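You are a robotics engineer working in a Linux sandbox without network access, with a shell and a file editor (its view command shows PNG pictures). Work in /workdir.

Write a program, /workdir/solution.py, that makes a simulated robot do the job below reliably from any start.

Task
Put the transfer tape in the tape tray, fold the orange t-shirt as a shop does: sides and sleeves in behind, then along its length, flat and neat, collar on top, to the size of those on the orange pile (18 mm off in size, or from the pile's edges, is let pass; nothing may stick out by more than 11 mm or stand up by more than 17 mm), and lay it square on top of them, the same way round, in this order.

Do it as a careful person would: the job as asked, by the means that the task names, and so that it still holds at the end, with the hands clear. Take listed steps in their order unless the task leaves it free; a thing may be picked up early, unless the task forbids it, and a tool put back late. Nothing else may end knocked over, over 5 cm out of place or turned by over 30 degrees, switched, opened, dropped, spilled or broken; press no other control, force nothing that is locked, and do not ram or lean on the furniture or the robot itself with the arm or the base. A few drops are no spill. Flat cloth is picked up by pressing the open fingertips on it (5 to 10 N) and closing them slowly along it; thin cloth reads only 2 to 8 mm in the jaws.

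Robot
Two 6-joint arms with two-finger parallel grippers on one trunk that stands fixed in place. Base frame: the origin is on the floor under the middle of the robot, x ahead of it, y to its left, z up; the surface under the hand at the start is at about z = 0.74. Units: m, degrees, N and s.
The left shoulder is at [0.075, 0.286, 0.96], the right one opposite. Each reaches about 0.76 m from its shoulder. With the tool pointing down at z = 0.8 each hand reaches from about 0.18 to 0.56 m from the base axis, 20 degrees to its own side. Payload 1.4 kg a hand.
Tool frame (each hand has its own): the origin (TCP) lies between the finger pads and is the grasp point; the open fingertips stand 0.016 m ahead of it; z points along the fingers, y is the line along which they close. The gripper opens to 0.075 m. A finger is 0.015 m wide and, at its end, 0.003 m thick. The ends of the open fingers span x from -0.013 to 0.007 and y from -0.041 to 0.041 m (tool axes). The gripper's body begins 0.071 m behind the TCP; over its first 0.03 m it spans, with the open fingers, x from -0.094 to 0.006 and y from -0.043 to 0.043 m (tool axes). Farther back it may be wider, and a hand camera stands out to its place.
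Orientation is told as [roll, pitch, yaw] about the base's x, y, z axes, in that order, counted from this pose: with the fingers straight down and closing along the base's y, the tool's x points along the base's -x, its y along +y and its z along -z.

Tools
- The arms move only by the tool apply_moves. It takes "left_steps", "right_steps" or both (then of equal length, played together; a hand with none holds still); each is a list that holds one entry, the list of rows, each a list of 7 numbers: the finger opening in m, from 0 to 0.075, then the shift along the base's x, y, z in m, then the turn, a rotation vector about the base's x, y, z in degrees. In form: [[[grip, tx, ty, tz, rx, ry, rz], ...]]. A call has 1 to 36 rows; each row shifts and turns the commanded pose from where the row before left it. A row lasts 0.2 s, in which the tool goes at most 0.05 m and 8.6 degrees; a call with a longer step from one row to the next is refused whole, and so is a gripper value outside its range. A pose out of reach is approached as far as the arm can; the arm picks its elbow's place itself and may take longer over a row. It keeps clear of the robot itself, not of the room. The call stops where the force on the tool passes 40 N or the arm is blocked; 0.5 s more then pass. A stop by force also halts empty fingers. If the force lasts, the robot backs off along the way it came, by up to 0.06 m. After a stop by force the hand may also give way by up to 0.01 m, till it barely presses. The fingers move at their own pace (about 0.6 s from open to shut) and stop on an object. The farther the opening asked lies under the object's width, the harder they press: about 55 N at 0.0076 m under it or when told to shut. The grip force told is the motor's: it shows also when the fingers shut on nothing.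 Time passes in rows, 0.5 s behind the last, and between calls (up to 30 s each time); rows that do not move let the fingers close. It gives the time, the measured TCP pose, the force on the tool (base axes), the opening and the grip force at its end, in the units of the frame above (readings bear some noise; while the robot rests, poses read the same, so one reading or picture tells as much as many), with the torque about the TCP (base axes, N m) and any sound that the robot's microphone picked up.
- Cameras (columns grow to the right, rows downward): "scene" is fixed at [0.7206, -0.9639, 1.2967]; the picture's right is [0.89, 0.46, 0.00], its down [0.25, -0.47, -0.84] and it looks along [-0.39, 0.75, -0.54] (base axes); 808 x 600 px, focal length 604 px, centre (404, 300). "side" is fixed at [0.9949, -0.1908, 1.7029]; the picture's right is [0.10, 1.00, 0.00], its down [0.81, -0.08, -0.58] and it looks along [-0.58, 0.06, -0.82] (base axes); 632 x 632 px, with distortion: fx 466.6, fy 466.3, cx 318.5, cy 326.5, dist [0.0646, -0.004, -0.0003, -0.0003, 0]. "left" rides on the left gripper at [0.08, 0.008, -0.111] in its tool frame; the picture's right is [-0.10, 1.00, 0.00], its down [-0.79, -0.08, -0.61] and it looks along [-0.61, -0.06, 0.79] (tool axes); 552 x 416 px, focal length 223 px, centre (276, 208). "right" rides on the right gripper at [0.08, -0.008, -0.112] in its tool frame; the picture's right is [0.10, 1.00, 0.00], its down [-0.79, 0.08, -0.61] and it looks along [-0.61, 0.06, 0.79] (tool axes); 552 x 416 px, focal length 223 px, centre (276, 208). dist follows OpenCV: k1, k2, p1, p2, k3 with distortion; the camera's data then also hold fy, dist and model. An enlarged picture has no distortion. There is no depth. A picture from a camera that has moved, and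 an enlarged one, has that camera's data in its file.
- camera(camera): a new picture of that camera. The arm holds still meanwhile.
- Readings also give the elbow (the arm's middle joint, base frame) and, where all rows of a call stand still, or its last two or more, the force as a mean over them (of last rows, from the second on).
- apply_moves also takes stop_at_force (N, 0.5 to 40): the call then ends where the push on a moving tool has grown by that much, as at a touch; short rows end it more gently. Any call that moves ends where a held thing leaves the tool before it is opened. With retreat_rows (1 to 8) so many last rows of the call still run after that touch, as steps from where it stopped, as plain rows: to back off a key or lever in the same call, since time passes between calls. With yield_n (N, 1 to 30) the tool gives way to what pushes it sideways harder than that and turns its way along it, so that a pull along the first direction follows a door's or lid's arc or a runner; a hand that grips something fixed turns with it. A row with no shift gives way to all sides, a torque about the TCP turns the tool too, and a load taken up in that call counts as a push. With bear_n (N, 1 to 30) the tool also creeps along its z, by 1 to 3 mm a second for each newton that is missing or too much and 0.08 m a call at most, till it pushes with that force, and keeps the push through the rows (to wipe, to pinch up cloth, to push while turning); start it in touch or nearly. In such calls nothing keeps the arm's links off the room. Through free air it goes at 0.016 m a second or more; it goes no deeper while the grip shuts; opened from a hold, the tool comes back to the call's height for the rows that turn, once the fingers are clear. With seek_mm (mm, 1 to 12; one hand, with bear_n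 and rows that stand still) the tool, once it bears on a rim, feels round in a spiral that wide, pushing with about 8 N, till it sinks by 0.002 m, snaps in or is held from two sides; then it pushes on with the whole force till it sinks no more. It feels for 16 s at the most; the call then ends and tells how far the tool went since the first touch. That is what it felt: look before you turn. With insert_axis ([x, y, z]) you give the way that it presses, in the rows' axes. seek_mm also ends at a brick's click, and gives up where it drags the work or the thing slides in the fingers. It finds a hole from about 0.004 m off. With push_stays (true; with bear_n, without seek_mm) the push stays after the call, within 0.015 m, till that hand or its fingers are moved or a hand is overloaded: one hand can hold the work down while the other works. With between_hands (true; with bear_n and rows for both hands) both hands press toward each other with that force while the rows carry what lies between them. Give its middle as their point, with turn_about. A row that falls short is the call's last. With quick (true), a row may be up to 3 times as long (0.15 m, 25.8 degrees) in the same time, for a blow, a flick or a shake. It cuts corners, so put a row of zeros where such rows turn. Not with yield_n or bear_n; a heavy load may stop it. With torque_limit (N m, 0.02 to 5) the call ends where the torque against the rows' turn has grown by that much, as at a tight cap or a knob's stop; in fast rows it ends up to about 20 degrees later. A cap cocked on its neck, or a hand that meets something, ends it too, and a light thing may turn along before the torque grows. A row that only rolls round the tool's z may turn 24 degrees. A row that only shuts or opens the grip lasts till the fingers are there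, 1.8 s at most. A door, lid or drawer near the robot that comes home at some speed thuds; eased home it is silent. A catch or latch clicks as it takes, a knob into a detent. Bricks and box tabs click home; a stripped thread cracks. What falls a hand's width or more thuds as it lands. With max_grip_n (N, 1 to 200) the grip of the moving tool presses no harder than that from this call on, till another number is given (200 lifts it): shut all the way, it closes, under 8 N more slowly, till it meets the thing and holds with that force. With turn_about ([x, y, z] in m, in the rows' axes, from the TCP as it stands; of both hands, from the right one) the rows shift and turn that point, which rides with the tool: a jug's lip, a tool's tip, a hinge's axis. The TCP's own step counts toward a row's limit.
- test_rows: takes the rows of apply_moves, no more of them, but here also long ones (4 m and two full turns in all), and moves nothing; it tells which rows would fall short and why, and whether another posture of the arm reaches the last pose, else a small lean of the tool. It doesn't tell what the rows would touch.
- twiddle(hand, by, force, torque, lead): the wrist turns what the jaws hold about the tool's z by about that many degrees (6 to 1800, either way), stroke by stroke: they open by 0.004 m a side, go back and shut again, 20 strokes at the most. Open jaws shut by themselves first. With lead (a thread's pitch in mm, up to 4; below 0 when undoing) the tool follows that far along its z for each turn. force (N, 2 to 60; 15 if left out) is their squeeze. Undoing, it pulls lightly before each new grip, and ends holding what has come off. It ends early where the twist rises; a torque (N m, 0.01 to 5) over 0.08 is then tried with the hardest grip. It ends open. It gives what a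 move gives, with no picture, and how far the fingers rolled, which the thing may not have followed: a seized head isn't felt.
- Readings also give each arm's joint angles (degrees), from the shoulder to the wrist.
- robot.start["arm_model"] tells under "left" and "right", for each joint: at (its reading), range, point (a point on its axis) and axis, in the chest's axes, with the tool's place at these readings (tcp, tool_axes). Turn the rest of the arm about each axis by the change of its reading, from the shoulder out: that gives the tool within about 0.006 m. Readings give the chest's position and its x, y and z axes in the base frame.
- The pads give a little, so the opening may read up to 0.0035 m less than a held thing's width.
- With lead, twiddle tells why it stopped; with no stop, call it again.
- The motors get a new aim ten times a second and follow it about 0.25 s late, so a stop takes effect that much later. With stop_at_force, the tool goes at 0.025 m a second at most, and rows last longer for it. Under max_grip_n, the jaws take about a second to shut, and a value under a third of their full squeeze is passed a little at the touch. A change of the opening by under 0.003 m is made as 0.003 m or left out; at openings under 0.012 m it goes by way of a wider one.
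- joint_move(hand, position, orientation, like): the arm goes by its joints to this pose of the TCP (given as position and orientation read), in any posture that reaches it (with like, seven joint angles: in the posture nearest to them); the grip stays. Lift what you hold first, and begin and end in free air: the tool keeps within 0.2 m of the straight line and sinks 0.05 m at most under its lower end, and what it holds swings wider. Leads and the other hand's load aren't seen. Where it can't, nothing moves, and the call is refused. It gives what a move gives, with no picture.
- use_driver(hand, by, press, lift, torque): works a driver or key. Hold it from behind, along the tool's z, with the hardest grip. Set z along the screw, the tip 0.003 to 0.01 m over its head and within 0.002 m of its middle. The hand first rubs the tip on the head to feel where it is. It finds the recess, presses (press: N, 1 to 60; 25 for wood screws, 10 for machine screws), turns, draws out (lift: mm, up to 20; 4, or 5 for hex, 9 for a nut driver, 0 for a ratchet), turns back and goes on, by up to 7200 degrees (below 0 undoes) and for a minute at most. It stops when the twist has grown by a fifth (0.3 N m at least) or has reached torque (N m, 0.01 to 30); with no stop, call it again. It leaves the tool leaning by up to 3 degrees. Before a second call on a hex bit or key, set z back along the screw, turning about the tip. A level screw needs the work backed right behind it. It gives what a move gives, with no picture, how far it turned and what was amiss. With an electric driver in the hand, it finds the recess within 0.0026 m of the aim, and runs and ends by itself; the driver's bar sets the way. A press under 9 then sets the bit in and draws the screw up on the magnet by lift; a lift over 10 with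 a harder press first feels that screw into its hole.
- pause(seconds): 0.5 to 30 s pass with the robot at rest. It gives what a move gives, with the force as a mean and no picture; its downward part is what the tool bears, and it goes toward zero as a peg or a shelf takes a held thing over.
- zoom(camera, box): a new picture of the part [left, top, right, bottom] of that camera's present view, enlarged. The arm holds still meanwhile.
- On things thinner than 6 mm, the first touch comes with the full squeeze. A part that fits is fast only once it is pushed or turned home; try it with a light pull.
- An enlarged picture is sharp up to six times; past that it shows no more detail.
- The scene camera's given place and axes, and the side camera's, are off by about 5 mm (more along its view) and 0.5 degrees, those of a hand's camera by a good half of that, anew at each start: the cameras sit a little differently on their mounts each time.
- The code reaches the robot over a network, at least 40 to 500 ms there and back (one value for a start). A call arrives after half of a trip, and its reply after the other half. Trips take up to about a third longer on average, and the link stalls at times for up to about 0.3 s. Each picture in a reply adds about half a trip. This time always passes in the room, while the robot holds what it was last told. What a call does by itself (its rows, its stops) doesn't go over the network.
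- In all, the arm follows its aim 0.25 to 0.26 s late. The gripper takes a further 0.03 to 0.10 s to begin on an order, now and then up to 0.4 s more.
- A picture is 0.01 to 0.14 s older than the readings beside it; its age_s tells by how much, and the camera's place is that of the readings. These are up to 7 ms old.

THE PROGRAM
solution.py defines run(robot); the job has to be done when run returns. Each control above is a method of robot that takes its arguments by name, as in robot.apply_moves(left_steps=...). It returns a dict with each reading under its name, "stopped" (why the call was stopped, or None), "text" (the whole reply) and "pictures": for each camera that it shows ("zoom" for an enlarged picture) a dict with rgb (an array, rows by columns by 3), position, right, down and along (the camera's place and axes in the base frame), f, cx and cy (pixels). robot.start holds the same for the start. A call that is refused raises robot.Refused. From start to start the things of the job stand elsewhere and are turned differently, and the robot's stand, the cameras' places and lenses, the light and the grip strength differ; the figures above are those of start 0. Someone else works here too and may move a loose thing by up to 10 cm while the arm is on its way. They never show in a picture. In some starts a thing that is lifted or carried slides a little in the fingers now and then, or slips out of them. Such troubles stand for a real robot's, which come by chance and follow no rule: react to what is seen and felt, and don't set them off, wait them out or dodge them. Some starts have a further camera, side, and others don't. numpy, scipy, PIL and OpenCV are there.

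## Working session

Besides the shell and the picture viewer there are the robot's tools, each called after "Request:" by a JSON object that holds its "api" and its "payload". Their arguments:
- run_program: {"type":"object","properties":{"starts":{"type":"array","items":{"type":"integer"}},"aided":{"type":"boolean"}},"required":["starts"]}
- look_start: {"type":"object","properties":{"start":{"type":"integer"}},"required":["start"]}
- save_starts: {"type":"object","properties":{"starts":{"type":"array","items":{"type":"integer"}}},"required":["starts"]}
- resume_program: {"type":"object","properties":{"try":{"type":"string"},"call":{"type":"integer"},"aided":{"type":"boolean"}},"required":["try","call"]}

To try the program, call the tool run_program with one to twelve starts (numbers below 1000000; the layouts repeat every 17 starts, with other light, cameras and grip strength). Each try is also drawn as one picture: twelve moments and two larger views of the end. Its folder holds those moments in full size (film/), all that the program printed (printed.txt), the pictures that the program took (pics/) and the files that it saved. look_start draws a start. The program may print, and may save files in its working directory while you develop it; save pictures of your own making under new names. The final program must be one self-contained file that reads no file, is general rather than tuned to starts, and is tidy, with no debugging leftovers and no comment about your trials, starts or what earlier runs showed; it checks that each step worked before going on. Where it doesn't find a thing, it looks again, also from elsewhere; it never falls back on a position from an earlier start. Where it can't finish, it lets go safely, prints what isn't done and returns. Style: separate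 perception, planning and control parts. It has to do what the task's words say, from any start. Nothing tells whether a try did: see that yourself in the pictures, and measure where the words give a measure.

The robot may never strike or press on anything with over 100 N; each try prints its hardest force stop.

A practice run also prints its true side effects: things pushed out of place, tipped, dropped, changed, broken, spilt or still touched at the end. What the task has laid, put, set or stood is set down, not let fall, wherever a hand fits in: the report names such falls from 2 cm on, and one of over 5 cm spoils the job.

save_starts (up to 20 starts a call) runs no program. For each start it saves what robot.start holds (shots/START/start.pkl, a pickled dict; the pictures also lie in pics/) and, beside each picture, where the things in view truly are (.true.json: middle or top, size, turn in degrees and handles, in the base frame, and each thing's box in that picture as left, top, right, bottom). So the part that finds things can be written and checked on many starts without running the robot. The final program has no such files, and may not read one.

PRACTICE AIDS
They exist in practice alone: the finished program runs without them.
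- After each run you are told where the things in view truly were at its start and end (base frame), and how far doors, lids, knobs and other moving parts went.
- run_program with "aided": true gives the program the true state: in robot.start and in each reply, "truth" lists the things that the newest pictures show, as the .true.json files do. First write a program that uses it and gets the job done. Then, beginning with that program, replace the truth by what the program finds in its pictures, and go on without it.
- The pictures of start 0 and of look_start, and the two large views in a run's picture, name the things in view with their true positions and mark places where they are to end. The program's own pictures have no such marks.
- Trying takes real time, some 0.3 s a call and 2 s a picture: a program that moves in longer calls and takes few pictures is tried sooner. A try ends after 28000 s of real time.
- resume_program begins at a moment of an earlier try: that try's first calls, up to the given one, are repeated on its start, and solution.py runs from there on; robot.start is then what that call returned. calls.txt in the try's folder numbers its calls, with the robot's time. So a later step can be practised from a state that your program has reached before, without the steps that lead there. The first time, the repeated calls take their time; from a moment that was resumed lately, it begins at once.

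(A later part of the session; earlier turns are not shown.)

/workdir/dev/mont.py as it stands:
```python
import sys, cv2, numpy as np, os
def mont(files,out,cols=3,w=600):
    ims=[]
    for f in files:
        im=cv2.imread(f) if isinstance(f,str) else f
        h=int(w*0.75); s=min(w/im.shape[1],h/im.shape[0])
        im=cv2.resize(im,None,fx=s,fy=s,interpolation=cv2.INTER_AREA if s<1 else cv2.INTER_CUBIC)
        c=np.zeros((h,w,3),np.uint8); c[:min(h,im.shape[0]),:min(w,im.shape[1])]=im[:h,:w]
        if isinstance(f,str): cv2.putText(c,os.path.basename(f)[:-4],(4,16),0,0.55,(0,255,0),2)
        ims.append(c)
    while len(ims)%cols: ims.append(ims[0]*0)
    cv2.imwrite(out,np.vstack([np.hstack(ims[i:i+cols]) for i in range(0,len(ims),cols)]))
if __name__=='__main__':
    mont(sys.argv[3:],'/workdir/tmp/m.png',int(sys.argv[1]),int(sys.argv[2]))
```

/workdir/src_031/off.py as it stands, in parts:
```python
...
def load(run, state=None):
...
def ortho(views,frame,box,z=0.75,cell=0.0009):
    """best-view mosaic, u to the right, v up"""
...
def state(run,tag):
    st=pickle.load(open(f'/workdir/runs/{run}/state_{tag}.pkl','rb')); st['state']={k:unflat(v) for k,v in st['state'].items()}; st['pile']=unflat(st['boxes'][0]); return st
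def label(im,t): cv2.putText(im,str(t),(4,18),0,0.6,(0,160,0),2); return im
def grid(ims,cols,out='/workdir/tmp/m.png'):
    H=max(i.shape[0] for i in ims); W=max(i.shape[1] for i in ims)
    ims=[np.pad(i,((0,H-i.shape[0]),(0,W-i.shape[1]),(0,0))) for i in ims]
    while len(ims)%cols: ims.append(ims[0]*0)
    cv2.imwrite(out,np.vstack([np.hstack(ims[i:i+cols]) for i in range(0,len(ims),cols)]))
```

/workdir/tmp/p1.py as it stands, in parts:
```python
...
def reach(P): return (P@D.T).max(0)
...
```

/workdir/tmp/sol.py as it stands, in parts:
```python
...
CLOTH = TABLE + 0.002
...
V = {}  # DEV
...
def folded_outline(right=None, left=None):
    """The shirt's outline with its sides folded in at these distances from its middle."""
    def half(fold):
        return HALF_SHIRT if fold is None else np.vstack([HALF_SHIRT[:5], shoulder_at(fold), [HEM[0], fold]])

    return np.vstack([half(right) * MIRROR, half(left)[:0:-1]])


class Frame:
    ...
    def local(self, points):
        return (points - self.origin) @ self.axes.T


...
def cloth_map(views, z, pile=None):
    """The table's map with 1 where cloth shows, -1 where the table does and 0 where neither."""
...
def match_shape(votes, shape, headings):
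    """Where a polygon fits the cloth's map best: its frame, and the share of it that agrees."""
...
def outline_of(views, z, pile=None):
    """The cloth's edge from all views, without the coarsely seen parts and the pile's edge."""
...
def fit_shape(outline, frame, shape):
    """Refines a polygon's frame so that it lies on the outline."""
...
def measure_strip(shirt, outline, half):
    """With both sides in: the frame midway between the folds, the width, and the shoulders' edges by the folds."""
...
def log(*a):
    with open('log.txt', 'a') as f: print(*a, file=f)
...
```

Request:
{"api": "run_program", "payload": {"starts": [336,337,338,339,340,341,342,343,344,345,346,347], "aided": true}}

```text
start 336: the program ran to its end; ended at 274 s after 173 calls; force stops 0; side effects: none; picture: runs/033_start336/film.png
truly, at the start (base frame, m): transfer tape middle [0.59, -0.311, 0.75], turned -2.0 degrees; tape tray top [0.55, 0.35, 0.744], turned -90.0 degrees; orange t-shirt middle [0.43, -0.042, 0.742], its own corners (two of the hem, then the upper outer ends) [[0.7, -0.209, 0.742], [0.679, 0.155, 0.743], [0.288, 0.225, 0.743], [0.319, -0.323, 0.743]], the middle of its top edge [0.206, -0.054, 0.742], 100% lying open; folded orange t-shirt middle [0.406, -0.517, 0.771], turned -87.0 degrees; folded orange t-shirt middle [0.405, -0.524, 0.75], turned -90.0 degrees; tape tray middle [0.55, 0.35, 0.754], turned -90.0 degrees
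truly, at the end (base frame, m): transfer tape middle [0.544, 0.35, 0.754], turned 84.0 degrees; tape tray top [0.55, 0.35, 0.744], turned -90.0 degrees; orange t-shirt middle [0.287, -0.027, 0.746], its own corners (two of the hem, then the upper outer ends) [[0.257, 0.229, 0.759], [0.318, 0.226, 0.755], [0.24, -0.143, 0.759], [0.36, -0.151, 0.746]], the middle of its top edge [0.287, -0.248, 0.742], 52% lying open; folded orange t-shirt middle [0.406, -0.517, 0.771], turned -87.0 degrees; folded orange t-shirt middle [0.405, -0.524, 0.75], turned -90.0 degrees

start 337: the program ran to its end; ended at 419 s after 310 calls; force stops 0; side effects: none; picture: runs/033_start337/film.png
truly, at the start (base frame, m): transfer tape middle [0.665, -0.256, 0.75], turned 87.0 degrees; tape tray top [0.5, 0.5, 0.744], turned -90.0 degrees; orange t-shirt middle [0.412, 0.091, 0.742], its own corners (two of the hem, then the upper outer ends) [[0.681, -0.076, 0.742], [0.661, 0.288, 0.743], [0.27, 0.358, 0.743], [0.301, -0.19, 0.743]], the middle of its top edge [0.188, 0.079, 0.742], 100% lying open; folded orange t-shirt middle [0.313, -0.324, 0.771], turned -67.0 degrees; folded orange t-shirt middle [0.315, -0.329, 0.75], turned -70.0 degrees; tape tray middle [0.5, 0.5, 0.754], turned -90.0 degrees
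truly, at the end (base frame, m): transfer tape middle [0.489, 0.497, 0.754], turned -174.0 degrees; tape tray top [0.5, 0.5, 0.744], turned -90.0 degrees; orange t-shirt middle [0.312, -0.322, 0.792], its own corners (two of the hem, then the upper outer ends) [[0.397, -0.253, 0.788], [0.42, -0.304, 0.791], [0.317, -0.272, 0.794], [0.365, -0.364, 0.795]], the middle of its top edge [0.423, -0.279, 0.781], 26% lying open; folded orange t-shirt middle [0.313, -0.324, 0.771], turned -67.0 degrees; folded orange t-shirt middle [0.315, -0.329, 0.75], turned -70.0 degrees; tape tray middle [0.5, 0.5, 0.754], turned -90.0 degrees
truly, parts that move: blue mailer tuck flap turns from 90 (shut) to 0 (open) degrees: -0 at the start, -0 to -0 on the way, -0 at the end

start 338: the program ran to its end; ended at 532 s after 315 calls; force stops 0; side effects: none; picture: runs/033_start338/film.png
truly, at the start (base frame, m): transfer tape middle [0.636, -0.384, 0.75], turned 175.0 degrees; tape tray top [0.55, 0.35, 0.744], turned -90.0 degrees; orange t-shirt middle [0.456, -0.03, 0.742], its own corners (two of the hem, then the upper outer ends) [[0.703, -0.228, 0.742], [0.727, 0.136, 0.743], [0.347, 0.253, 0.742], [0.312, -0.295, 0.743]], the middle of its top edge [0.232, -0.015, 0.742], 100% lying open; folded orange t-shirt middle [0.402, -0.482, 0.771], turned -102.0 degrees; folded orange t-shirt middle [0.399, -0.494, 0.75], turned -104.0 degrees
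truly, at the end (base frame, m): transfer tape middle [0.544, 0.349, 0.754], turned -95.0 degrees; tape tray top [0.55, 0.35, 0.744], turned -90.0 degrees; orange t-shirt middle [0.387, -0.481, 0.793], its own corners (two of the hem, then the upper outer ends) [[0.524, -0.476, 0.789], [0.504, -0.55, 0.794], [0.387, -0.493, 0.786], [0.356, -0.489, 0.794]], the middle of its top edge [0.487, -0.514, 0.787], 29% lying open; folded orange t-shirt middle [0.402, -0.482, 0.771], turned -102.0 degrees; folded orange t-shirt middle [0.399, -0.494, 0.75], turned -104.0 degrees; tape tray middle [0.55, 0.35, 0.754], turned -90.0 degrees
truly, parts that move: blue mailer tuck flap turns from 90 (shut) to 0 (open) degrees: -0 at the start, -0 to -0 on the way, -0 at the end

start 339: the program ran to its end; ended at 455 s after 284 calls; force stops 0; side effects: none; picture: runs/033_start339/film.png
truly, at the start (base frame, m): transfer tape middle [0.552, -0.37, 0.75], turned -41.0 degrees; tape tray top [0.5, 0.35, 0.744], turned -90.0 degrees; orange t-shirt middle [0.429, -0.032, 0.742], its own corners (two of the hem, then the upper outer ends) [[0.687, -0.217, 0.742], [0.69, 0.148, 0.743], [0.305, 0.244, 0.743], [0.3, -0.305, 0.743]], the middle of its top edge [0.205, -0.03, 0.742], 100% lying open; folded orange t-shirt middle [0.287, -0.458, 0.771], turned -101.0 degrees; folded orange t-shirt middle [0.283, -0.471, 0.75], turned -104.0 degrees; tape tray middle [0.5, 0.35, 0.754], turned -90.0 degrees
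truly, at the end (base frame, m): transfer tape middle [0.493, 0.347, 0.754], turned 51.0 degrees; tape tray top [0.5, 0.35, 0.744], turned -90.0 degrees; orange t-shirt middle [0.267, -0.461, 0.793], its own corners (two of the hem, then the upper outer ends) [[0.402, -0.44, 0.789], [0.394, -0.517, 0.793], [0.266, -0.471, 0.786], [0.236, -0.476, 0.797]], the middle of its top edge [0.373, -0.497, 0.795], 30% lying open; folded orange t-shirt middle [0.287, -0.458, 0.771], turned -101.0 degrees; folded orange t-shirt middle [0.283, -0.471, 0.75], turned -104.0 degrees; tape tray middle [0.5, 0.35, 0.754], turned -90.0 degrees

start 340: the program ran to its end; ended at 452 s after 262 calls; force stops 0; side effects: none; picture: runs/033_start340/film.png
truly, at the start (base frame, m): transfer tape middle [0.602, -0.542, 0.75], turned -166.0 degrees; tape tray top [0.5, 0.3, 0.744], turned -90.0 degrees; orange t-shirt middle [0.42, -0.09, 0.742], its own corners (two of the hem, then the upper outer ends) [[0.691, -0.255, 0.742], [0.667, 0.109, 0.743], [0.276, 0.176, 0.743], [0.311, -0.372, 0.743]], the middle of its top edge [0.196, -0.104, 0.742], 100% lying open; folded orange t-shirt middle [0.277, -0.566, 0.771], turned -91.0 degrees; folded orange t-shirt middle [0.275, -0.576, 0.75], turned -94.0 degrees; tape tray middle [0.5, 0.3, 0.754], turned -90.0 degrees
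truly, at the end (base frame, m): transfer tape middle [0.495, 0.296, 0.754], turned -62.0 degrees; tape tray top [0.5, 0.3, 0.744], turned -90.0 degrees; orange t-shirt middle [0.255, -0.558, 0.794], its own corners (two of the hem, then the upper outer ends) [[0.379, -0.531, 0.798], [0.377, -0.584, 0.793], [0.28, -0.551, 0.786], [0.218, -0.526, 0.791]], the middle of its top edge [0.368, -0.56, 0.789], 28% lying open; tape tray middle [0.5, 0.3, 0.754], turned -90.0 degrees; folded orange t-shirt middle [0.277, -0.567, 0.771], turned -91.0 degrees; folded orange t-shirt middle [0.275, -0.576, 0.75], turned -94.0 degrees
truly, parts that move: blue mailer tuck flap turns from 90 (shut) to 0 (open) degrees: -0 at the start, -0 to -0 on the way, -0 at the end

start 341: the program ran to its end; ended at 466 s after 289 calls; force stops 0; side effects: none; picture: runs/033_start341/film.png
truly, at the start (base frame, m): transfer tape middle [0.598, -0.54, 0.75], turned -159.0 degrees; tape tray top [0.5, 0.35, 0.744], turned -90.0 degrees; orange t-shirt middle [0.428, -0.033, 0.742], its own corners (two of the hem, then the upper outer ends) [[0.699, -0.198, 0.742], [0.675, 0.166, 0.743], [0.283, 0.233, 0.743], [0.32, -0.315, 0.742]], the middle of its top edge [0.204, -0.047, 0.742], 100% lying open; folded orange t-shirt middle [0.317, -0.503, 0.771], turned -100.0 degrees; folded orange t-shirt middle [0.314, -0.517, 0.75], turned -103.0 degrees; tape tray middle [0.5, 0.35, 0.754], turned -90.0 degrees
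truly, at the end (base frame, m): transfer tape middle [0.501, 0.35, 0.754], turned -50.0 degrees; tape tray top [0.5, 0.35, 0.744], turned -90.0 degrees; orange t-shirt middle [0.298, -0.507, 0.794], its own corners (two of the hem, then the upper outer ends) [[0.435, -0.487, 0.789], [0.427, -0.565, 0.793], [0.257, -0.528, 0.806], [0.308, -0.487, 0.786]], the middle of its top edge [0.403, -0.529, 0.787], 30% lying open; folded orange t-shirt middle [0.317, -0.503, 0.771], turned -100.0 degrees; folded orange t-shirt middle [0.314, -0.517, 0.75], turned -103.0 degrees; tape tray middle [0.5, 0.35, 0.754], turned -90.0 degrees
truly, parts that move: blue mailer tuck flap turns from 90 (shut) to 0 (open) degrees: -0 at the start, -0 to -0 on the way, -0 at the end

start 342: the program ran to its end; ended at 560 s after 333 calls; force stops 0; side effects: none; picture: runs/033_start342/film.png
truly, at the start (base frame, m): transfer tape middle [0.535, -0.489, 0.75], turned 7.0 degrees; tape tray top [0.5, 0.3, 0.744], turned -90.0 degrees; orange t-shirt middle [0.409, -0.115, 0.742], its own corners (two of the hem, then the upper outer ends) [[0.66, -0.309, 0.742], [0.677, 0.056, 0.743], [0.295, 0.165, 0.743], [0.27, -0.383, 0.743]], the middle of its top edge [0.185, -0.104, 0.742], 100% lying open; folded orange t-shirt middle [0.33, -0.535, 0.771], turned -100.0 degrees; folded orange t-shirt middle [0.327, -0.55, 0.75], turned -102.0 degrees; tape tray middle [0.5, 0.3, 0.754], turned -90.0 degrees
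truly, at the end (base frame, m): transfer tape middle [0.495, 0.298, 0.754], turned 107.0 degrees; tape tray top [0.5, 0.3, 0.744], turned -90.0 degrees; orange t-shirt middle [0.312, -0.539, 0.793], its own corners (two of the hem, then the upper outer ends) [[0.432, -0.495, 0.79], [0.417, -0.58, 0.792], [0.329, -0.506, 0.79], [0.308, -0.594, 0.8]], the middle of its top edge [0.409, -0.625, 0.785], 29% lying open; folded orange t-shirt middle [0.33, -0.535, 0.771], turned -100.0 degrees; tape tray middle [0.5, 0.3, 0.754], turned -90.0 degrees; folded orange t-shirt middle [0.327, -0.55, 0.75], turned -102.0 degrees
truly, parts that move: blue mailer tuck flap turns from 90 (shut) to 0 (open) degrees: -0 at the start, -0 to -0 on the way, -0 at the end

start 343: the program ran to its end; ended at 144 s after 129 calls; force stops 0; side effects: none; picture: runs/033_start343/film.png
truly, at the start (base frame, m): transfer tape middle [0.529, -0.421, 0.75], turned -23.0 degrees; tape tray top [0.5, 0.45, 0.744], turned -90.0 degrees; orange t-shirt middle [0.429, 0.049, 0.742], its own corners (two of the hem, then the upper outer ends) [[0.678, -0.147, 0.742], [0.698, 0.217, 0.743], [0.318, 0.331, 0.743], [0.287, -0.217, 0.743]], the middle of its top edge [0.205, 0.062, 0.742], 100% lying open; folded orange t-shirt middle [0.318, -0.399, 0.771], turned -82.0 degrees; folded orange t-shirt middle [0.32, -0.402, 0.75], turned -85.0 degrees; tape tray middle [0.5, 0.45, 0.754], turned -90.0 degrees
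truly, at the end (base frame, m): transfer tape middle [0.498, 0.45, 0.754], turned 94.0 degrees; orange t-shirt middle [0.477, 0.299, 0.752], its own corners (two of the hem, then the upper outer ends) [[0.683, 0.241, 0.745], [0.69, 0.369, 0.743], [0.286, 0.425, 0.741], [0.546, 0.21, 0.762]], the middle of its top edge [0.293, 0.243, 0.761], 50% lying open; folded orange t-shirt middle [0.318, -0.399, 0.771], turned -82.0 degrees; folded orange t-shirt middle [0.32, -0.402, 0.75], turned -85.0 degrees; tape tray middle [0.5, 0.45, 0.754], turned -90.0 degrees

start 344: the program ran to its end; ended at 181 s after 129 calls; force stops 0; side effects: none; picture: runs/033_start344/film.png
truly, at the start (base frame, m): transfer tape middle [0.505, -0.285, 0.75], turned -176.0 degrees; tape tray top [0.55, 0.35, 0.744], turned -90.0 degrees; orange t-shirt middle [0.415, -0.042, 0.742], its own corners (two of the hem, then the upper outer ends) [[0.678, -0.219, 0.742], [0.671, 0.145, 0.743], [0.283, 0.229, 0.743], [0.294, -0.319, 0.743]], the middle of its top edge [0.191, -0.047, 0.742], 100% lying open; folded orange t-shirt middle [0.359, -0.536, 0.771], turned -88.0 degrees; folded orange t-shirt middle [0.357, -0.544, 0.75], turned -91.0 degrees
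truly, at the end (base frame, m): transfer tape middle [0.545, 0.35, 0.754], turned -77.0 degrees; tape tray top [0.55, 0.35, 0.744], turned -90.0 degrees; orange t-shirt middle [0.493, -0.036, 0.747], its own corners (two of the hem, then the upper outer ends) [[0.771, -0.067, 0.742], [0.593, 0.19, 0.742], [0.2, 0.051, 0.742], [0.667, -0.179, 0.743]], the middle of its top edge [0.386, -0.17, 0.742], 77% lying open; tape tray middle [0.55, 0.35, 0.754], turned -90.0 degrees; folded orange t-shirt middle [0.359, -0.536, 0.771], turned -88.0 degrees

start 345: the program ran to its end; ended at 497 s after 369 calls; force stops 0; side effects: none; picture: runs/033_start345/film.png
truly, at the start (base frame, m): transfer tape middle [0.646, -0.336, 0.75], turned 9.0 degrees; tape tray top [0.5, 0.45, 0.744], turned -90.0 degrees; orange t-shirt middle [0.438, 0.077, 0.742], its own corners (two of the hem, then the upper outer ends) [[0.689, -0.117, 0.742], [0.706, 0.247, 0.743], [0.324, 0.357, 0.743], [0.298, -0.191, 0.743]], the middle of its top edge [0.214, 0.088, 0.742], 100% lying open; folded orange t-shirt middle [0.312, -0.408, 0.771], turned -77.0 degrees; folded orange t-shirt middle [0.315, -0.409, 0.75], turned -80.0 degrees; tape tray middle [0.5, 0.45, 0.754], turned -90.0 degrees
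truly, at the end (base frame, m): transfer tape middle [0.492, 0.452, 0.754], turned 120.0 degrees; tape tray top [0.5, 0.45, 0.744], turned -90.0 degrees; orange t-shirt middle [0.301, -0.412, 0.792], its own corners (two of the hem, then the upper outer ends) [[0.387, -0.341, 0.789], [0.406, -0.414, 0.792], [0.327, -0.369, 0.788], [0.336, -0.472, 0.795]], the middle of its top edge [0.431, -0.403, 0.783], 30% lying open; folded orange t-shirt middle [0.312, -0.408, 0.771], turned -77.0 degrees; folded orange t-shirt middle [0.315, -0.409, 0.75], turned -80.0 degrees; tape tray middle [0.5, 0.45, 0.754], turned -90.0 degrees
truly, parts that move: blue mailer tuck flap turns from 90 (shut) to 0 (open) degrees: -0 at the start, -0 to -0 on the way, -0 at the end

start 346: the program ran to its end; ended at 401 s after 268 calls; force stops 0; side effects: none; picture: runs/033_start346/film.png
truly, at the start (base frame, m): transfer tape middle [0.664, -0.461, 0.75], turned -137.0 degrees; tape tray top [0.55, 0.3, 0.744], turned -90.0 degrees; orange t-shirt middle [0.412, -0.116, 0.742], its own corners (two of the hem, then the upper outer ends) [[0.684, -0.28, 0.742], [0.658, 0.084, 0.743], [0.266, 0.149, 0.742], [0.305, -0.398, 0.743]], the middle of its top edge [0.188, -0.131, 0.742], 100% lying open; folded orange t-shirt middle [0.391, -0.541, 0.771], turned -69.0 degrees; folded orange t-shirt middle [0.394, -0.545, 0.75], turned -72.0 degrees; tape tray middle [0.55, 0.3, 0.754], turned -90.0 degrees
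truly, at the end (base frame, m): transfer tape middle [0.542, 0.3, 0.754], turned -42.0 degrees; tape tray top [0.55, 0.3, 0.744], turned -90.0 degrees; orange t-shirt middle [0.376, -0.546, 0.794], its own corners (two of the hem, then the upper outer ends) [[0.479, -0.472, 0.789], [0.503, -0.53, 0.796], [0.392, -0.592, 0.791], [0.409, -0.587, 0.808]], the middle of its top edge [0.484, -0.523, 0.791], 27% lying open; folded orange t-shirt middle [0.391, -0.541, 0.771], turned -69.0 degrees; folded orange t-shirt middle [0.394, -0.545, 0.75], turned -72.0 degrees; tape tray middle [0.55, 0.3, 0.754], turned -90.0 degrees

start 347: the program ran to its end; ended at 432 s after 303 calls; force stops 0; side effects: none; picture: runs/033_start347/film.png
truly, at the start (base frame, m): transfer tape middle [0.439, -0.358, 0.75], turned -157.0 degrees; tape tray top [0.5, 0.3, 0.744], turned -90.0 degrees; orange t-shirt middle [0.418, -0.103, 0.742], its own corners (two of the hem, then the upper outer ends) [[0.674, -0.29, 0.742], [0.681, 0.074, 0.743], [0.297, 0.174, 0.743], [0.286, -0.375, 0.743]], the middle of its top edge [0.194, -0.099, 0.742], 100% lying open; folded orange t-shirt middle [0.32, -0.545, 0.771], turned -82.0 degrees; folded orange t-shirt middle [0.322, -0.548, 0.75], turned -85.0 degrees; tape tray middle [0.5, 0.3, 0.754], turned -90.0 degrees
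truly, at the end (base frame, m): transfer tape middle [0.495, 0.298, 0.754], turned -75.0 degrees; tape tray top [0.5, 0.3, 0.744], turned -90.0 degrees; orange t-shirt middle [0.298, -0.551, 0.793], its own corners (two of the hem, then the upper outer ends) [[0.413, -0.496, 0.79], [0.425, -0.553, 0.795], [0.296, -0.523, 0.789], [0.248, -0.543, 0.797]], the middle of its top edge [0.416, -0.558, 0.803], 28% lying open; folded orange t-shirt middle [0.319, -0.543, 0.771], turned -81.0 degrees; tape tray middle [0.5, 0.3, 0.754], turned -90.0 degrees; folded orange t-shirt middle [0.322, -0.547, 0.75], turned -85.0 degrees
```

```bash
cd /workdir; cat > tmp/sum.sh <<'E'
for d in runs/$1_start*; do echo "=== ${d##*start} $(head -1 $d/log.txt | grep -oE "'(${2:-xx})': [0-9.]+" | tr -d "' " | tr '\n' ' ')"; grep -E "^strip|^packet|ONPILE|on pile \[|MISHAP|tug at|Trouble:|Error|unsettled|NOTE|STOPPED" $d/log.txt | sed -E 's/^strip.*width ([0-9.]+).*/S\1/; s/^packet.*turned (-?[0-9]+\.[0-9]).*\[([0-9. ]+) 0.765.*/P[\2]t\1/; s/ +/ /g; s/^ ONPILE (.*) pile seen.*/\n   \1\n/; s/NOTE ([0-9]+) ..(left|right) hand out of reach[^(]*\(row [0-9]+: (.{28}).*/N\1 \2 \3/; s/ tug at ([0-9]) \[[^]]*\] by/tug\1/' | cut -c1-170 | tr '\n' '|' | sed 's/||/\n/g; s/|$/\n/'; done
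E
bash tmp/sum.sh 033 "settle|spsi|spread|fopen"
```

```text
=== 336 settle:0 spsi:0 spread:0.006 fopen:0.03 
<run_path>.Trouble: the shirt does not lie as it should
=== 337 settle:1 spsi:0 spread:0.006 fopen:0.03 
 NOTE 156 ['stopped in row 3 (right hand): the held thing left the tool; the commanded pose is now the measured one']| STOPPED 156 stopped in row 3 (right hand): the held thing left the tool; the commanded pose is now the measured one| MISHAP the cloth slipped from the fingers|S0.1983|S0.1965|P[0.2248 0.2147]t5.6|P[0.2244 0.2116]t0.6|on pile [ 6.9 -0.9 -1.7]
   mid [2, -1] 3.0 ADCB [[-102, -104], [117, -94], [103, 103], [-109, 91]] neck [121, -10] 0.816
tug3 [[-3, -2], [0, 0], [0, 0], [-5, 2]]|on pile [ 1.6 4.7 -4.7]
   mid [3, 1] 1.5 ADCB [[-103, -101], [115, -90], [113, 97], [-113, 98]] neck [119, -2] 0.813
=== 338 settle:0 spsi:20 spread:0.006 fopen:0.03 
S0.2069|S0.2033|P[0.2392 0.2244]t-12.3|P[0.2382 0.2199]t3.5|on pile [ 7.9 -1.4 -2.4]
   mid [5, -2] 1.6 ADCB [[-111, -109], [122, -100], [116, 105], [-107, 95]] neck [102, -11] 0.82
tug3 [[-3, -2], [0, 0], [0, 0], [-6, 2]]|on pile [ 5.6 5.6 -2.8]
   mid [1, 2] 0.7 ADCB [[-115, -101], [120, -100], [115, 106], [-115, 101]] neck [97, -5] 0.815
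tug0 [[-4, -8], [0, 0], [0, 0], [0, 0]]|on pile [ 2.8 0.6 -3.7]
   mid [0, -1] 0.9 ADCB [[-118, -107], [119, -102], [115, 104], [-117, 99]] neck [90, -14] 0.817
=== 339 settle:1 spsi:20 spread:0.006 fopen:0.038 
S0.2051|S0.2051|P[0.2435 0.2303]t-5.6|P[0.2424 0.2274]t4.1|on pile [-6.2 2.8 3.8]
   mid [-9, 3] 4.8 ADCB [[-124, -111], [118, -87], [98, 118], [-129, 93]] neck [88, -20] 0.831
tug1 [[0, 0], [3, -5], [4, 0], [0, 0]]|on pile [-3.6 1. 3.3]
   mid [-6, 1] 4.6 ADCB [[-120, -113], [122, -91], [103, 115], [-128, 92]] neck [92, -22] 0.832
=== 340 settle:0 spsi:0 spread:0.012 fopen:0.038 
S0.2014|S0.1960|P[0.2421 0.2201]t12.4|P[0.2403 0.2193]t-0.5|on pile [-1.6 4.5 2.7]
   mid [-8, 5] 3.0 ADCB [[-118, -108], [107, -86], [101, 113], [-122, 100]] neck [91, 9] 0.824
=== 341 settle:1 spsi:0 spread:0.012 fopen:0.038 
S0.2066|S0.2040|P[0.241 0.2294]t-4.3|P[0.2428 0.2229]t0.4|on pile [-9. 9.5 11.3]
   mid [-9, 9] 5.6 ADCB [[-119, -111], [117, -79], [98, 125], [-131, 103]] neck [81, 0] 0.82
tug1 [[0, 0], [2, -15], [5, -2], [0, 0]]|on pile [-0.9 3.3 3.6]
   mid [-2, 0] 4.3 ADCB [[-114, -115], [123, -93], [111, 113], [-127, 93]] neck [89, -11] 0.82
=== 342 settle:0 spsi:20 spread:0.012 fopen:0.03 
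S0.1981|S0.1942|P[0.252 0.2196]t-0.0|P[0.2519 0.2161]t4.2|on pile [-10.2 14. 18.4]
   mid [-15, 19] 8.1 ADCB [[-120, -96], [113, -58], [83, 132], [-137, 99]] neck [86, 2] 0.813
tug1 [[0, 0], [-1, -22], [8, -3], [0, 0]]|on pile [-7.5 11. 18.1]
   mid [-13, 14] 5.6 ADCB [[-119, -97], [106, -78], [83, 132], [-124, 99]] neck [91, -27] 0.819
tug1 [[0, 0], [-3, -19], [9, -3], [0, 0]]|on pile [-4.3 7.2 12.9]
   mid [-13, 11] 4.4 ADCB [[-119, -97], [105, -89], [83, 132], [-120, 99]] neck [94, -56] 0.828
tug1 [[0, 0], [-5, -12], [7, -2], [0, 0]]|on pile [ 1.3 -1.7 1.6]
   mid [-13, 4] 2.5 ADCB [[-120, -97], [102, -114], [83, 132], [-116, 93]] neck [93, -75] 0.828
=== 343 settle:1 spsi:20 spread:0.012 fopen:0.03 
 unsettled [5.8 2.7 6.5]|<run_path>.Trouble: the tray is not to be seen
=== 344 settle:0 spsi:0 spread:0.006 fopen:0.03 
 unsettled [-3.4 8. 5.8]|<run_path>.Trouble: the shirt does not lie as it should
=== 345 settle:1 spsi:0 spread:0.006 fopen:0.038 
S0.1999|S0.1993|P[0.2472 0.2225]t4.1|P[0.2506 0.2239]t-4.3|on pile [-14. 7.8 9.2]
   mid [-21, 9] 4.6 ADCB [[-123, -103], [93, -82], [79, 122], [-132, 99]] neck [94, 13] 0.814
tug1 [[0, 0], [7, -13], [9, 0], [0, 0]]|on pile [-7.2 3.9 7.2]
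   mid [-18, 5] 3.9 ADCB [[-124, -104], [101, -96], [79, 122], [-128, 99]] neck [99, -8] 0.815
tug2 [[0, 0], [2, -6], [8, -1], [0, 0]]| MISHAP the cloth cannot be pinched up|on pile [-8.6 5.7 9.5]
   mid [-19, 5] 4.0 ADCB [[-124, -104], [101, -96], [76, 122], [-128, 99]] neck [101, -6] 0.814
tug1 [[0, 0], [5, -12], [1, 0], [3, 6]]|on pile [-0.7 -7.5 -7.9]
   mid [-13, 1] 2.7 ADCB [[-118, -104], [105, -113], [76, 122], [-117, 100]] neck [114, -35] 0.816
tug1 [[0, 0], [6, 2], [0, 5], [-4, 2]]|on pile [ 3.7 -6.4 -7.9]
   mid [-11, -1] 2.9 ADCB [[-116, -105], [110, -119], [76, 122], [-116, 99]] neck [119, -35] 0.818
tug3 [[0, 0], [6, 2], [0, 1], [-9, 3]]|on pile [ 0.6 -1.3 -1.9]
   mid [-15, 3] 3.6 ADCB [[-117, -102], [106, -107], [76, 123], [-123, 100]] neck [117, -22] 0.81
=== 346 settle:0 spsi:20 spread:0.006 fopen:0.038 
S0.1995|S0.1969|P[0.2457 0.2068]t-2.8|P[0.2389 0.2058]t-3.4|on pile [-0.9 2.7 3.3]
   mid [-3, 4] 3.7 ADCB [[-114, -98], [118, -90], [106, 115], [-122, 87]] neck [93, -17] 0.82
=== 347 settle:1 spsi:20 spread:0.006 fopen:0.038 
S0.2032|S0.2016|P[0.244 0.2268]t-12.5|P[0.2425 0.224 ]t0.3|on pile [-9.6 8.8 8.3]
   mid [-10, 1] 5.2 ADCB [[-117, -112], [111, -88], [96, 114], [-131, 90]] neck [86, -3] 0.819
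tug1 [[0, 0], [4, -12], [6, -2], [0, 0]]|on pile [-7.5 4.4 4.2]
   mid [-9, 0] 5.3 ADCB [[-116, -112], [110, -87], [96, 114], [-126, 86]] neck [89, -20] 0.822
tug1 [[0, 0], [4, -6], [7, -1], [0, 0]]|on pile [-3.1 2.4 5.4]
   mid [-12, -9] 1.2 ADCB [[-117, -111], [91, -121], [98, 112], [-121, 82]] neck [93, -30] 0.827
```

```bash
cd /workdir; for s in 343 344; do sed -n '/CHECKPOINT survey/,$p' runs/033_start$s/log.txt | grep -vE "^  File|^    |Traceback" | cut -c1-200 | head -22; done; sed -n '/CHECKPOINT fold_first/,$p' runs/033_start336/log.txt | grep -vE "^  File|^    |Traceback" | cut -c1-200; grep -h -A3 "   grip left" runs/0{28,31,33}_start*/log.txt | grep -E "grip left|taken" | paste - - | sed -E 's/ +/ /g; s/seen \[[^]]*\]//' | cut -c1-130
```

```text
== CHECKPOINT survey call 47 t=51 rt=44
tape [ 0.5255 -0.4201  0.74  ] tray [0.502 0.45  0.742]
   grip right [ 0.5265 -0.4204  0.7464] [ 0.1348 -0.0347 -0.9903] seen [ 0.5294 -0.4223  0.74  ]
   taken [ 0.5295 -0.4226  0.7433] 0.0506
   unsettled [5.8 2.7 6.5]
   down [0.4267 0.0034 0.7528] 0.0501
tape [0.4286 0.0101 0.74  ] tray [0.502 0.452 0.742]
   grip left [0.4295 0.0094 0.7464] [ 0.1094 -0.086  -0.9903] seen [ 0.429  -0.0037  0.74  ]
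   taken [ 0.4301 -0.0062  0.7465] 0.0491
   down [0.5054 0.452  0.7532] 0.0491
<run_path>.Trouble: the tray is not to be seen

== CHECKPOINT survey call 48 t=64 rt=55
tape [ 0.5021 -0.289   0.74  ] tray [0.552 0.35  0.742]
   grip right [ 0.5027 -0.289   0.7462] [ 0.0697  0.0017 -0.9976] seen [ 0.5084 -0.2834  0.74  ]
   taken [ 0.5074 -0.2831  0.7418] 0.0492
   unsettled [-3.4  8.   5.8]
   down [0.417  0.0085 0.7506] 0.0492
tape [0.4159 0.0098 0.74  ] tray [0.552 0.35  0.742]
   grip left [0.4168 0.0091 0.7464] [ 0.1078 -0.088  -0.9903] seen [ 0.416 -0.002  0.74 ]
   taken [ 0.4166 -0.0023  0.7454] 0.0515
   down [0.5545 0.3503 0.7522] 0.0512
tape [0.5493 0.3503 0.74  ] tray [0.552 0.35  0.742]
== CHECKPOINT put_tape_away call 97 t=132 rt=204
   plan 0.02 [ 6.  9.  0.  8. 14.  0.]
   lies_at 134 2498
   over [-0.5  0.3  9.1] [-0.6  0.7  9.8]
   bear [ 0.5 -0.3  0.1] [-0.   0.4 -2.5]
   slid [69.7  1.1  4.5] [-1.7 -3.2  3.7]
   seen [ 0.6019 -0.2233  0.742 ] 125.0 0.41267368
   seen [ 0.6019 -0.2233  0.742 ] 125.0 0.41683787
   seen [ 0.6019 -0.2233  0.742 ] 125.0 0.41690767
   seen [ 0.6019 -0.2233  0.742 ] 125.0 0.4170708
<run_path>.Trouble: the shirt does not lie as it should
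== CHECKPOINT fold_first_side call 131 t=204 rt=434
   seen [ 0.2734 -0.2535  0.742 ] 90.0 0.9199071
flipped [ 0.2735 -0.2539  0.742 ] 89.83836243284605 near [0.     0.0953] 90.30626659288623 hem [ 0.4844 -0.1842] sleeve [ 0.1033 -0.2846]
   sleeve yaw 0
   plan 0.02 [0. 0. 0. 5. 1. 0.]
   lies_at 23 2710
   over [-0.1  0.8  9.5] [-0.2 -1.3  8.7]
   bear [-0.5  0.9 -1.8] [ 0.8 -0.3  1.2]
   shut [-1.3  2.1 -1.7] [ 0.1 -0.8  1.1] [0.0027, 0.0021]
   lift [-4.4  1.9 10.2] [-4.7 -2.7  5.3] [0.0027, 0.0021]
   carried [ 4.2 -2.1  5.1] [6.3 2.  9.7] [0.0027, 0.0021]
== CHECKPOINT fold_second_side call 153 t=242 rt=584
   seen [ 0.2852 -0.2495  0.742 ] 90.30626659288623 0.9068867
   seen [ 0.2852 -0.2535  0.742 ] 90.30626659288623 0.9070751
   seen [ 0.2852 -0.2575  0.742 ] 90.30626659288623 0.923315
   seen [ 0.2852 -0.2575  0.742 ] 90.30626659288623 0.92279255
<run_path>.Trouble: the shirt does not lie as it should

 grip left [0.4254 0.0052 0.7464] [ 0.1083 -0.0874 -0.9903] 	 taken [ 0.4274 -0.0059 0.7455] 0.0502
 grip left [ 0.4214 -0.0003 0.746 ] [ 0. 0. -1.] 	 taken [ 0.4241 -0.0088 0.7437] 0.0501
 grip left [0.4247 0.0033 0.7468] [ 0.2138 -0.174 -0.9613] 	 taken [ 0.4294 -0.0074 0.7477] 0.0499
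 grip left [0.4229 0.0087 0.7462] [ 0.0544 -0.0437 -0.9976] 	 taken [ 0.4238 -0.0037 0.7463] 0.0498
 grip left [0.4251 0.0036 0.746 ] [ 0. 0. -1.] 	 taken [ 0.4282 -0.0046 0.7455] 0.0502
 grip left [0.4213 0.0013 0.7462] [ 0.0538 -0.0444 -0.9976] 	 taken [ 0.4227 -0.0131 0.7465] 0.0494
 grip left [0.4251 0.0027 0.7464] [ 0.1079 -0.0879 -0.9903] 	 taken [ 0.426 -0.0096 0.7449] 0.0499
 grip left [0.4272 0.0066 0.7462] [ 0.0545 -0.0436 -0.9976] 	 taken [ 0.4283 -0.0044 0.7468] 0.0512
 grip left [0.4286 0.0083 0.7464] [ 0.1092 -0.0863 -0.9903] 	 taken [ 0.4271 -0.0022 0.746 ] 0.0505
 grip left [0.4242 0.0166 0.746 ] [ 0. 0. -1.] 	 taken [0.4256 0.0019 0.745 ] 0.0496
 grip left [0.4243 0.0065 0.746 ] [ 0. 0. -1.] 	 taken [ 0.4284 -0.0072 0.7448] 0.0503
 grip left [0.4256 0.0037 0.746 ] [ 0. 0. -1.] 	 taken [ 0.4265 -0.0057 0.7462] 0.0506
 grip left [0.4222 0.0094 0.746 ] [ 0. 0. -1.] 	 taken [ 0.4239 -0.0008 0.744 ] 0.0494
 grip left [0.4259 0.0004 0.7462] [ 0.054 -0.0442 -0.9976] 	 taken [ 0.4274 -0.0121 0.7462] 0.049
 grip left [0.4251 0.0056 0.7464] [ 0.1084 -0.0873 -0.9903] 	 taken [ 0.4261 -0.0055 0.7458] 0.0502
 grip left [0.4227 0.0037 0.746 ] [ 0. 0. -1.] 	 taken [ 0.4222 -0.008 0.7456] 0.0513
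 grip left [0.4276 0.0057 0.7464] [ 0.1086 -0.087 -0.9903] 	 taken [ 0.4302 -0.0043 0.7457] 0.0507
 grip left [0.4204 0.0053 0.746 ] [ 0. 0. -1.] 	 taken [ 0.4215 -0.0029 0.7471] 0.0503
 grip left [0.4243 0.0046 0.7468] [ 0.2141 -0.1736 -0.9613] 	 taken [ 0.4251 -0.0073 0.7481] 0.0493
 grip left [0.4231 0.0124 0.7462] [ 0.0547 -0.0433 -0.9976] 	 taken [0.4235 0.0004 0.7473] 0.0499
 grip left [0.4255 0.0063 0.746 ] [ 0. 0. -1.] 	 taken [ 0.4298 -0.0023 0.7465] 0.05
 grip left [ 0.4188 -0.0002 0.7462] [ 0.0535 -0.0448 -0.9976] 	 taken [ 0.4181 -0.0129 0.7478] 0.0493
 grip left [0.4253 0.0054 0.7464] [ 0.1083 -0.0874 -0.9903] 	 taken [ 0.428 -0.0076 0.7454] 0.0496
 grip left [0.4232 0.0094 0.7462] [ 0.0545 -0.0436 -0.9976] 	 taken [ 0.4213 -0.0026 0.7432] 0.0503
 grip left [0.4256 0.0041 0.7464] [ 0.1082 -0.0876 -0.9903] 	 taken [ 0.4267 -0.0109 0.7477] 0.051
 grip left [0.4265 0.0075 0.7464] [ 0.1088 -0.0868 -0.9903] 	 taken [ 0.4273 -0.0051 0.7462] 0.0508
 grip left [0.4248 0.0048 0.7462] [ 0.0542 -0.0439 -0.9976] 	 taken [ 0.4248 -0.0086 0.7456] 0.0504
 grip left [0.4247 0.0044 0.7462] [ 0.0542 -0.0439 -0.9976] 	 taken [ 0.4286 -0.0061 0.7445] 0.0499
 grip left [0.4263 0.0055 0.746 ] [ 0. 0. -1.] 	 taken [ 0.4247 -0.001 0.7416] 0.0513
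 grip left [0.4285 0.007 0.7464] [ 0.1089 -0.0867 -0.9903] 	 taken [ 0.4281 -0.0037 0.7456] 0.0491
 grip left [0.4295 0.0094 0.7464] [ 0.1094 -0.086 -0.9903] 	 taken [ 0.4301 -0.0062 0.7465] 0.0491
 grip left [0.4168 0.0091 0.7464] [ 0.1078 -0.088 -0.9903] 	 taken [ 0.4166 -0.0023 0.7454] 0.0515
 grip left [0.4271 0.0066 0.7462] [ 0.0545 -0.0436 -0.9976] 	 taken [ 0.4262 -0.0047 0.7452] 0.0513
 grip left [0.4236 0.005 0.7464] [ 0.1081 -0.0877 -0.9903] 	 taken [ 0.4242 -0.005 0.746 ] 0.0506
 grip left [0.4227 0.0054 0.7462] [ 0.0541 -0.044 -0.9976] 	 taken [ 0.4223 -0.0078 0.7432] 0.0498
```

```bash
cd /workdir; cat > tmp/w9.py <<'E'
import sys; sys.path.insert(0,'/workdir/src')
from off import *
ims=[]
for s,sel in ((343,None),(344,None)):
    run='033_start%d'%s; arms,views=load(run,'survey'); vs=[v for v in views if v.call>55][:9]
    print([(v.call,v.hand[0]) for v in vs])
    for v in ([vs[1],vs[3],vs[4]] if s==343 else [vs[3],vs[7],vs[8]]): ims.append(label(cv2.resize(v.rgb[:,:,::-1],None,fx=0.9,fy=0.9),'%d %d %s'%(s,v.call,v.hand)))
grid(ims,3)
E
python3 tmp/w9.py; sed -n '98,112p' runs/033_start344/calls.txt | cut -c1-200
```

```text
[(56, 'r'), (74, 'r'), (78, 'l'), (82, 'l'), (95, 'l'), (101, 'l'), (104, 'l'), (107, 'l'), (108, 'r')]
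[(71, 'r'), (76, 'l'), (79, 'l'), (88, 'l'), (94, 'l'), (97, 'l'), (101, 'l'), (102, 'r'), (112, 'l')]
98 136.2 s apply_moves
99 137.5 s pause
100 138.7 s pause
101 138.9 s camera
102 139.3 s camera
103 140.8 s apply_moves
104 142.0 s apply_moves
105 142.9 s apply_moves
106 144.9 s apply_moves
107 149.8 s apply_moves
108 152.0 s apply_moves
109 153.1 s apply_moves
110 156.0 s apply_moves
111 157.3 s pause
112 157.5 s camera
```

View /workdir/tmp/m.png

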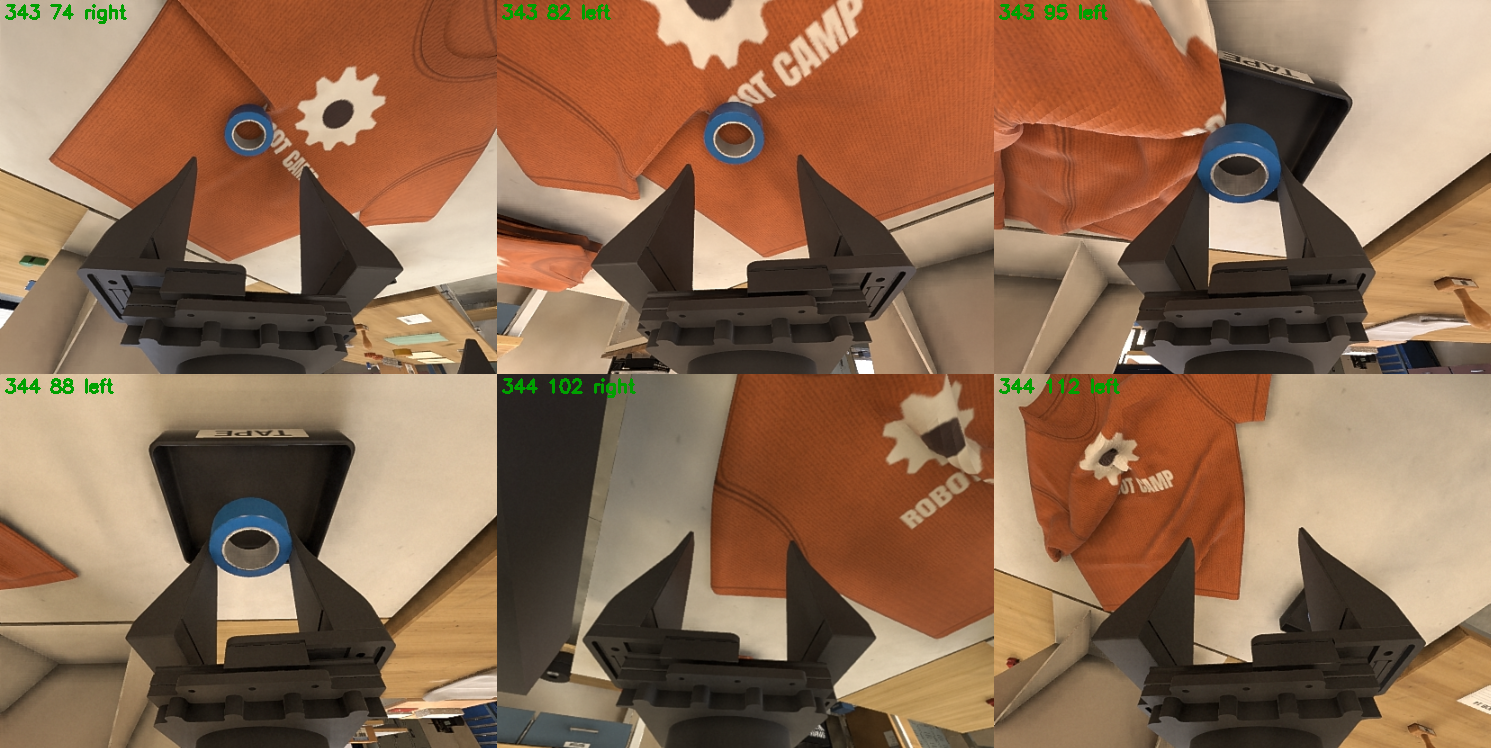

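```bash
cd /workdir; cp solution.py tmp/sol033.py; cat > solution.py <<'E'
def run(robot):
    print('\n'.join(l[:300] for l in robot.start['text'].split('\n') if not l.startswith('truth')))
E
cat > tmp/w1.py <<'E'
import sys; sys.path.insert(0,'/workdir/src')
from off import *
import traceback
sol.V.update(less=0.005,inset=0.018)
run='033_start336'; tag='fold_second_side'
arms,views=load(run,tag); st=state(run,tag); vs=views[-10:]
pile=st['pile']; half=(pile.width-0.005)/2
shape=folded_outline(half,half)
frame,agr=match_shape(cloth_map(vs,CLOTH,pile),shape,np.arange(30,120,3))
outline=outline_of(vs,CLOTH+0.002,pile); sh=fit_shape(outline,frame,shape)
try: print(measure_strip(sh,outline,half))
except Trouble: print(traceback.format_exc()[-600:])
box=(-0.08,0.56,-0.16,0.16)
im=ortho(vs,sh,box,0.746)
for p in sh.local(outline.points): cv2.circle(im,(int((p[0]-box[0])/0.0009),int((box[3]-p[1])/0.0009)),1,(255,0,0),-1)
grid([im,vs[1].rgb[:356,:,::-1]],2)
E
python3 tmp/w1.py
```

```text
Traceback (most recent call last):
  File "/workdir/tmp/w1.py", line 11, in <module>
    try: print(measure_strip(sh,outline,half))
               ~~~~~~~~~~~~~^^^^^^^^^^^^^^^^^
  File "/workdir/tmp/sol.py", line 693, in measure_strip
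    v = fit_side(outline, strip, *ends, 0.04).point[1] - side * V['inset']
        ~~~~~~~~^^^^^^^^^^^^^^^^^^^^^^^^^^^^^
  File "/workdir/tmp/sol.py", line 476, in fit_side
    raise Trouble('an edge of the cloth is not where it should be')
sol.Trouble: an edge of the cloth is not where it should be
```

Request:
{"api": "resume_program", "payload": {"try": "033_start344", "call": 107}}

```text
start 344: the program ran to its end; ended at 150 s after 0 calls; force stops 0; side effects: camp tee is still touched; picture: runs/034_start344/film.png
truly, at the start (base frame, m): transfer tape middle [0.505, -0.285, 0.75], turned -176.0 degrees; tape tray top [0.55, 0.35, 0.744], turned -90.0 degrees; orange t-shirt middle [0.415, -0.042, 0.742], its own corners (two of the hem, then the upper outer ends) [[0.678, -0.219, 0.742], [0.671, 0.145, 0.743], [0.283, 0.229, 0.743], [0.294, -0.319, 0.743]], the middle of its top edge [0.191, -0.047, 0.742], 100% lying open; folded orange t-shirt middle [0.359, -0.536, 0.771], turned -88.0 degrees; folded orange t-shirt middle [0.357, -0.544, 0.75], turned -91.0 degrees
truly, at the end (base frame, m): transfer tape middle [0.545, 0.35, 0.754], turned -77.0 degrees; tape tray top [0.55, 0.35, 0.744], turned -90.0 degrees; orange t-shirt middle [0.504, -0.043, 0.747], its own corners (two of the hem, then the upper outer ends) [[0.767, -0.104, 0.742], [0.615, 0.179, 0.742], [0.248, 0.079, 0.742], [0.659, -0.187, 0.747]], the middle of its top edge [0.384, -0.168, 0.742], 73% lying open; tape tray middle [0.55, 0.35, 0.754], turned -90.0 degrees; mailer leaflet middle [0.871, 0.03, 0.873], turned 90.0 degrees; folded orange t-shirt middle [0.359, -0.536, 0.771], turned -88.0 degrees; folded orange t-shirt middle [0.357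, -0.544, 0.75], turned -91.0 degrees
t: 149.8
left_position: [0.3247, 0.0902, 0.7693]
left_orientation: [-15.3, -5.9, 63.7]
left_force: [7.1, 6.2, 11.4]
left_torque: [0.38, 0.2, -0.29]
left_finger_gap: 0.0693
left_gripper_force: 0.0
left_joint angles: [35.0, 21.8, 0.0, 134.6, 9.3, 98.0, 96.9]
left_elbow: [0.157, 0.2319, 1.205]
right_position: [0.5617, -0.1745, 0.7562]
right_orientation: [1.5, -12.9, 29.6]
right_force: [-4.0, -2.0, 4.8]
right_torque: [0.11, 0.05, 0.02]
right_finger_gap: 0.07
right_gripper_force: 0.0
right_joint angles: [13.8, 67.4, 0.0, 50.4, 50.2, 85.1, -15.5]
right_elbow: [0.3161, -0.2371, 1.061]
left joints allow a turn about the tool's z of: [30.0, -10.0]
right joints allow a turn about the tool's z of: [130.0, -100.0]
chest position: [-0.0001, 0.0002, 0.96]
chest axes: [[1.0, 0.0, 0.0001], [0.0, 1.0, -0.0001], [-0.0001, 0.0001, 1.0]]
```

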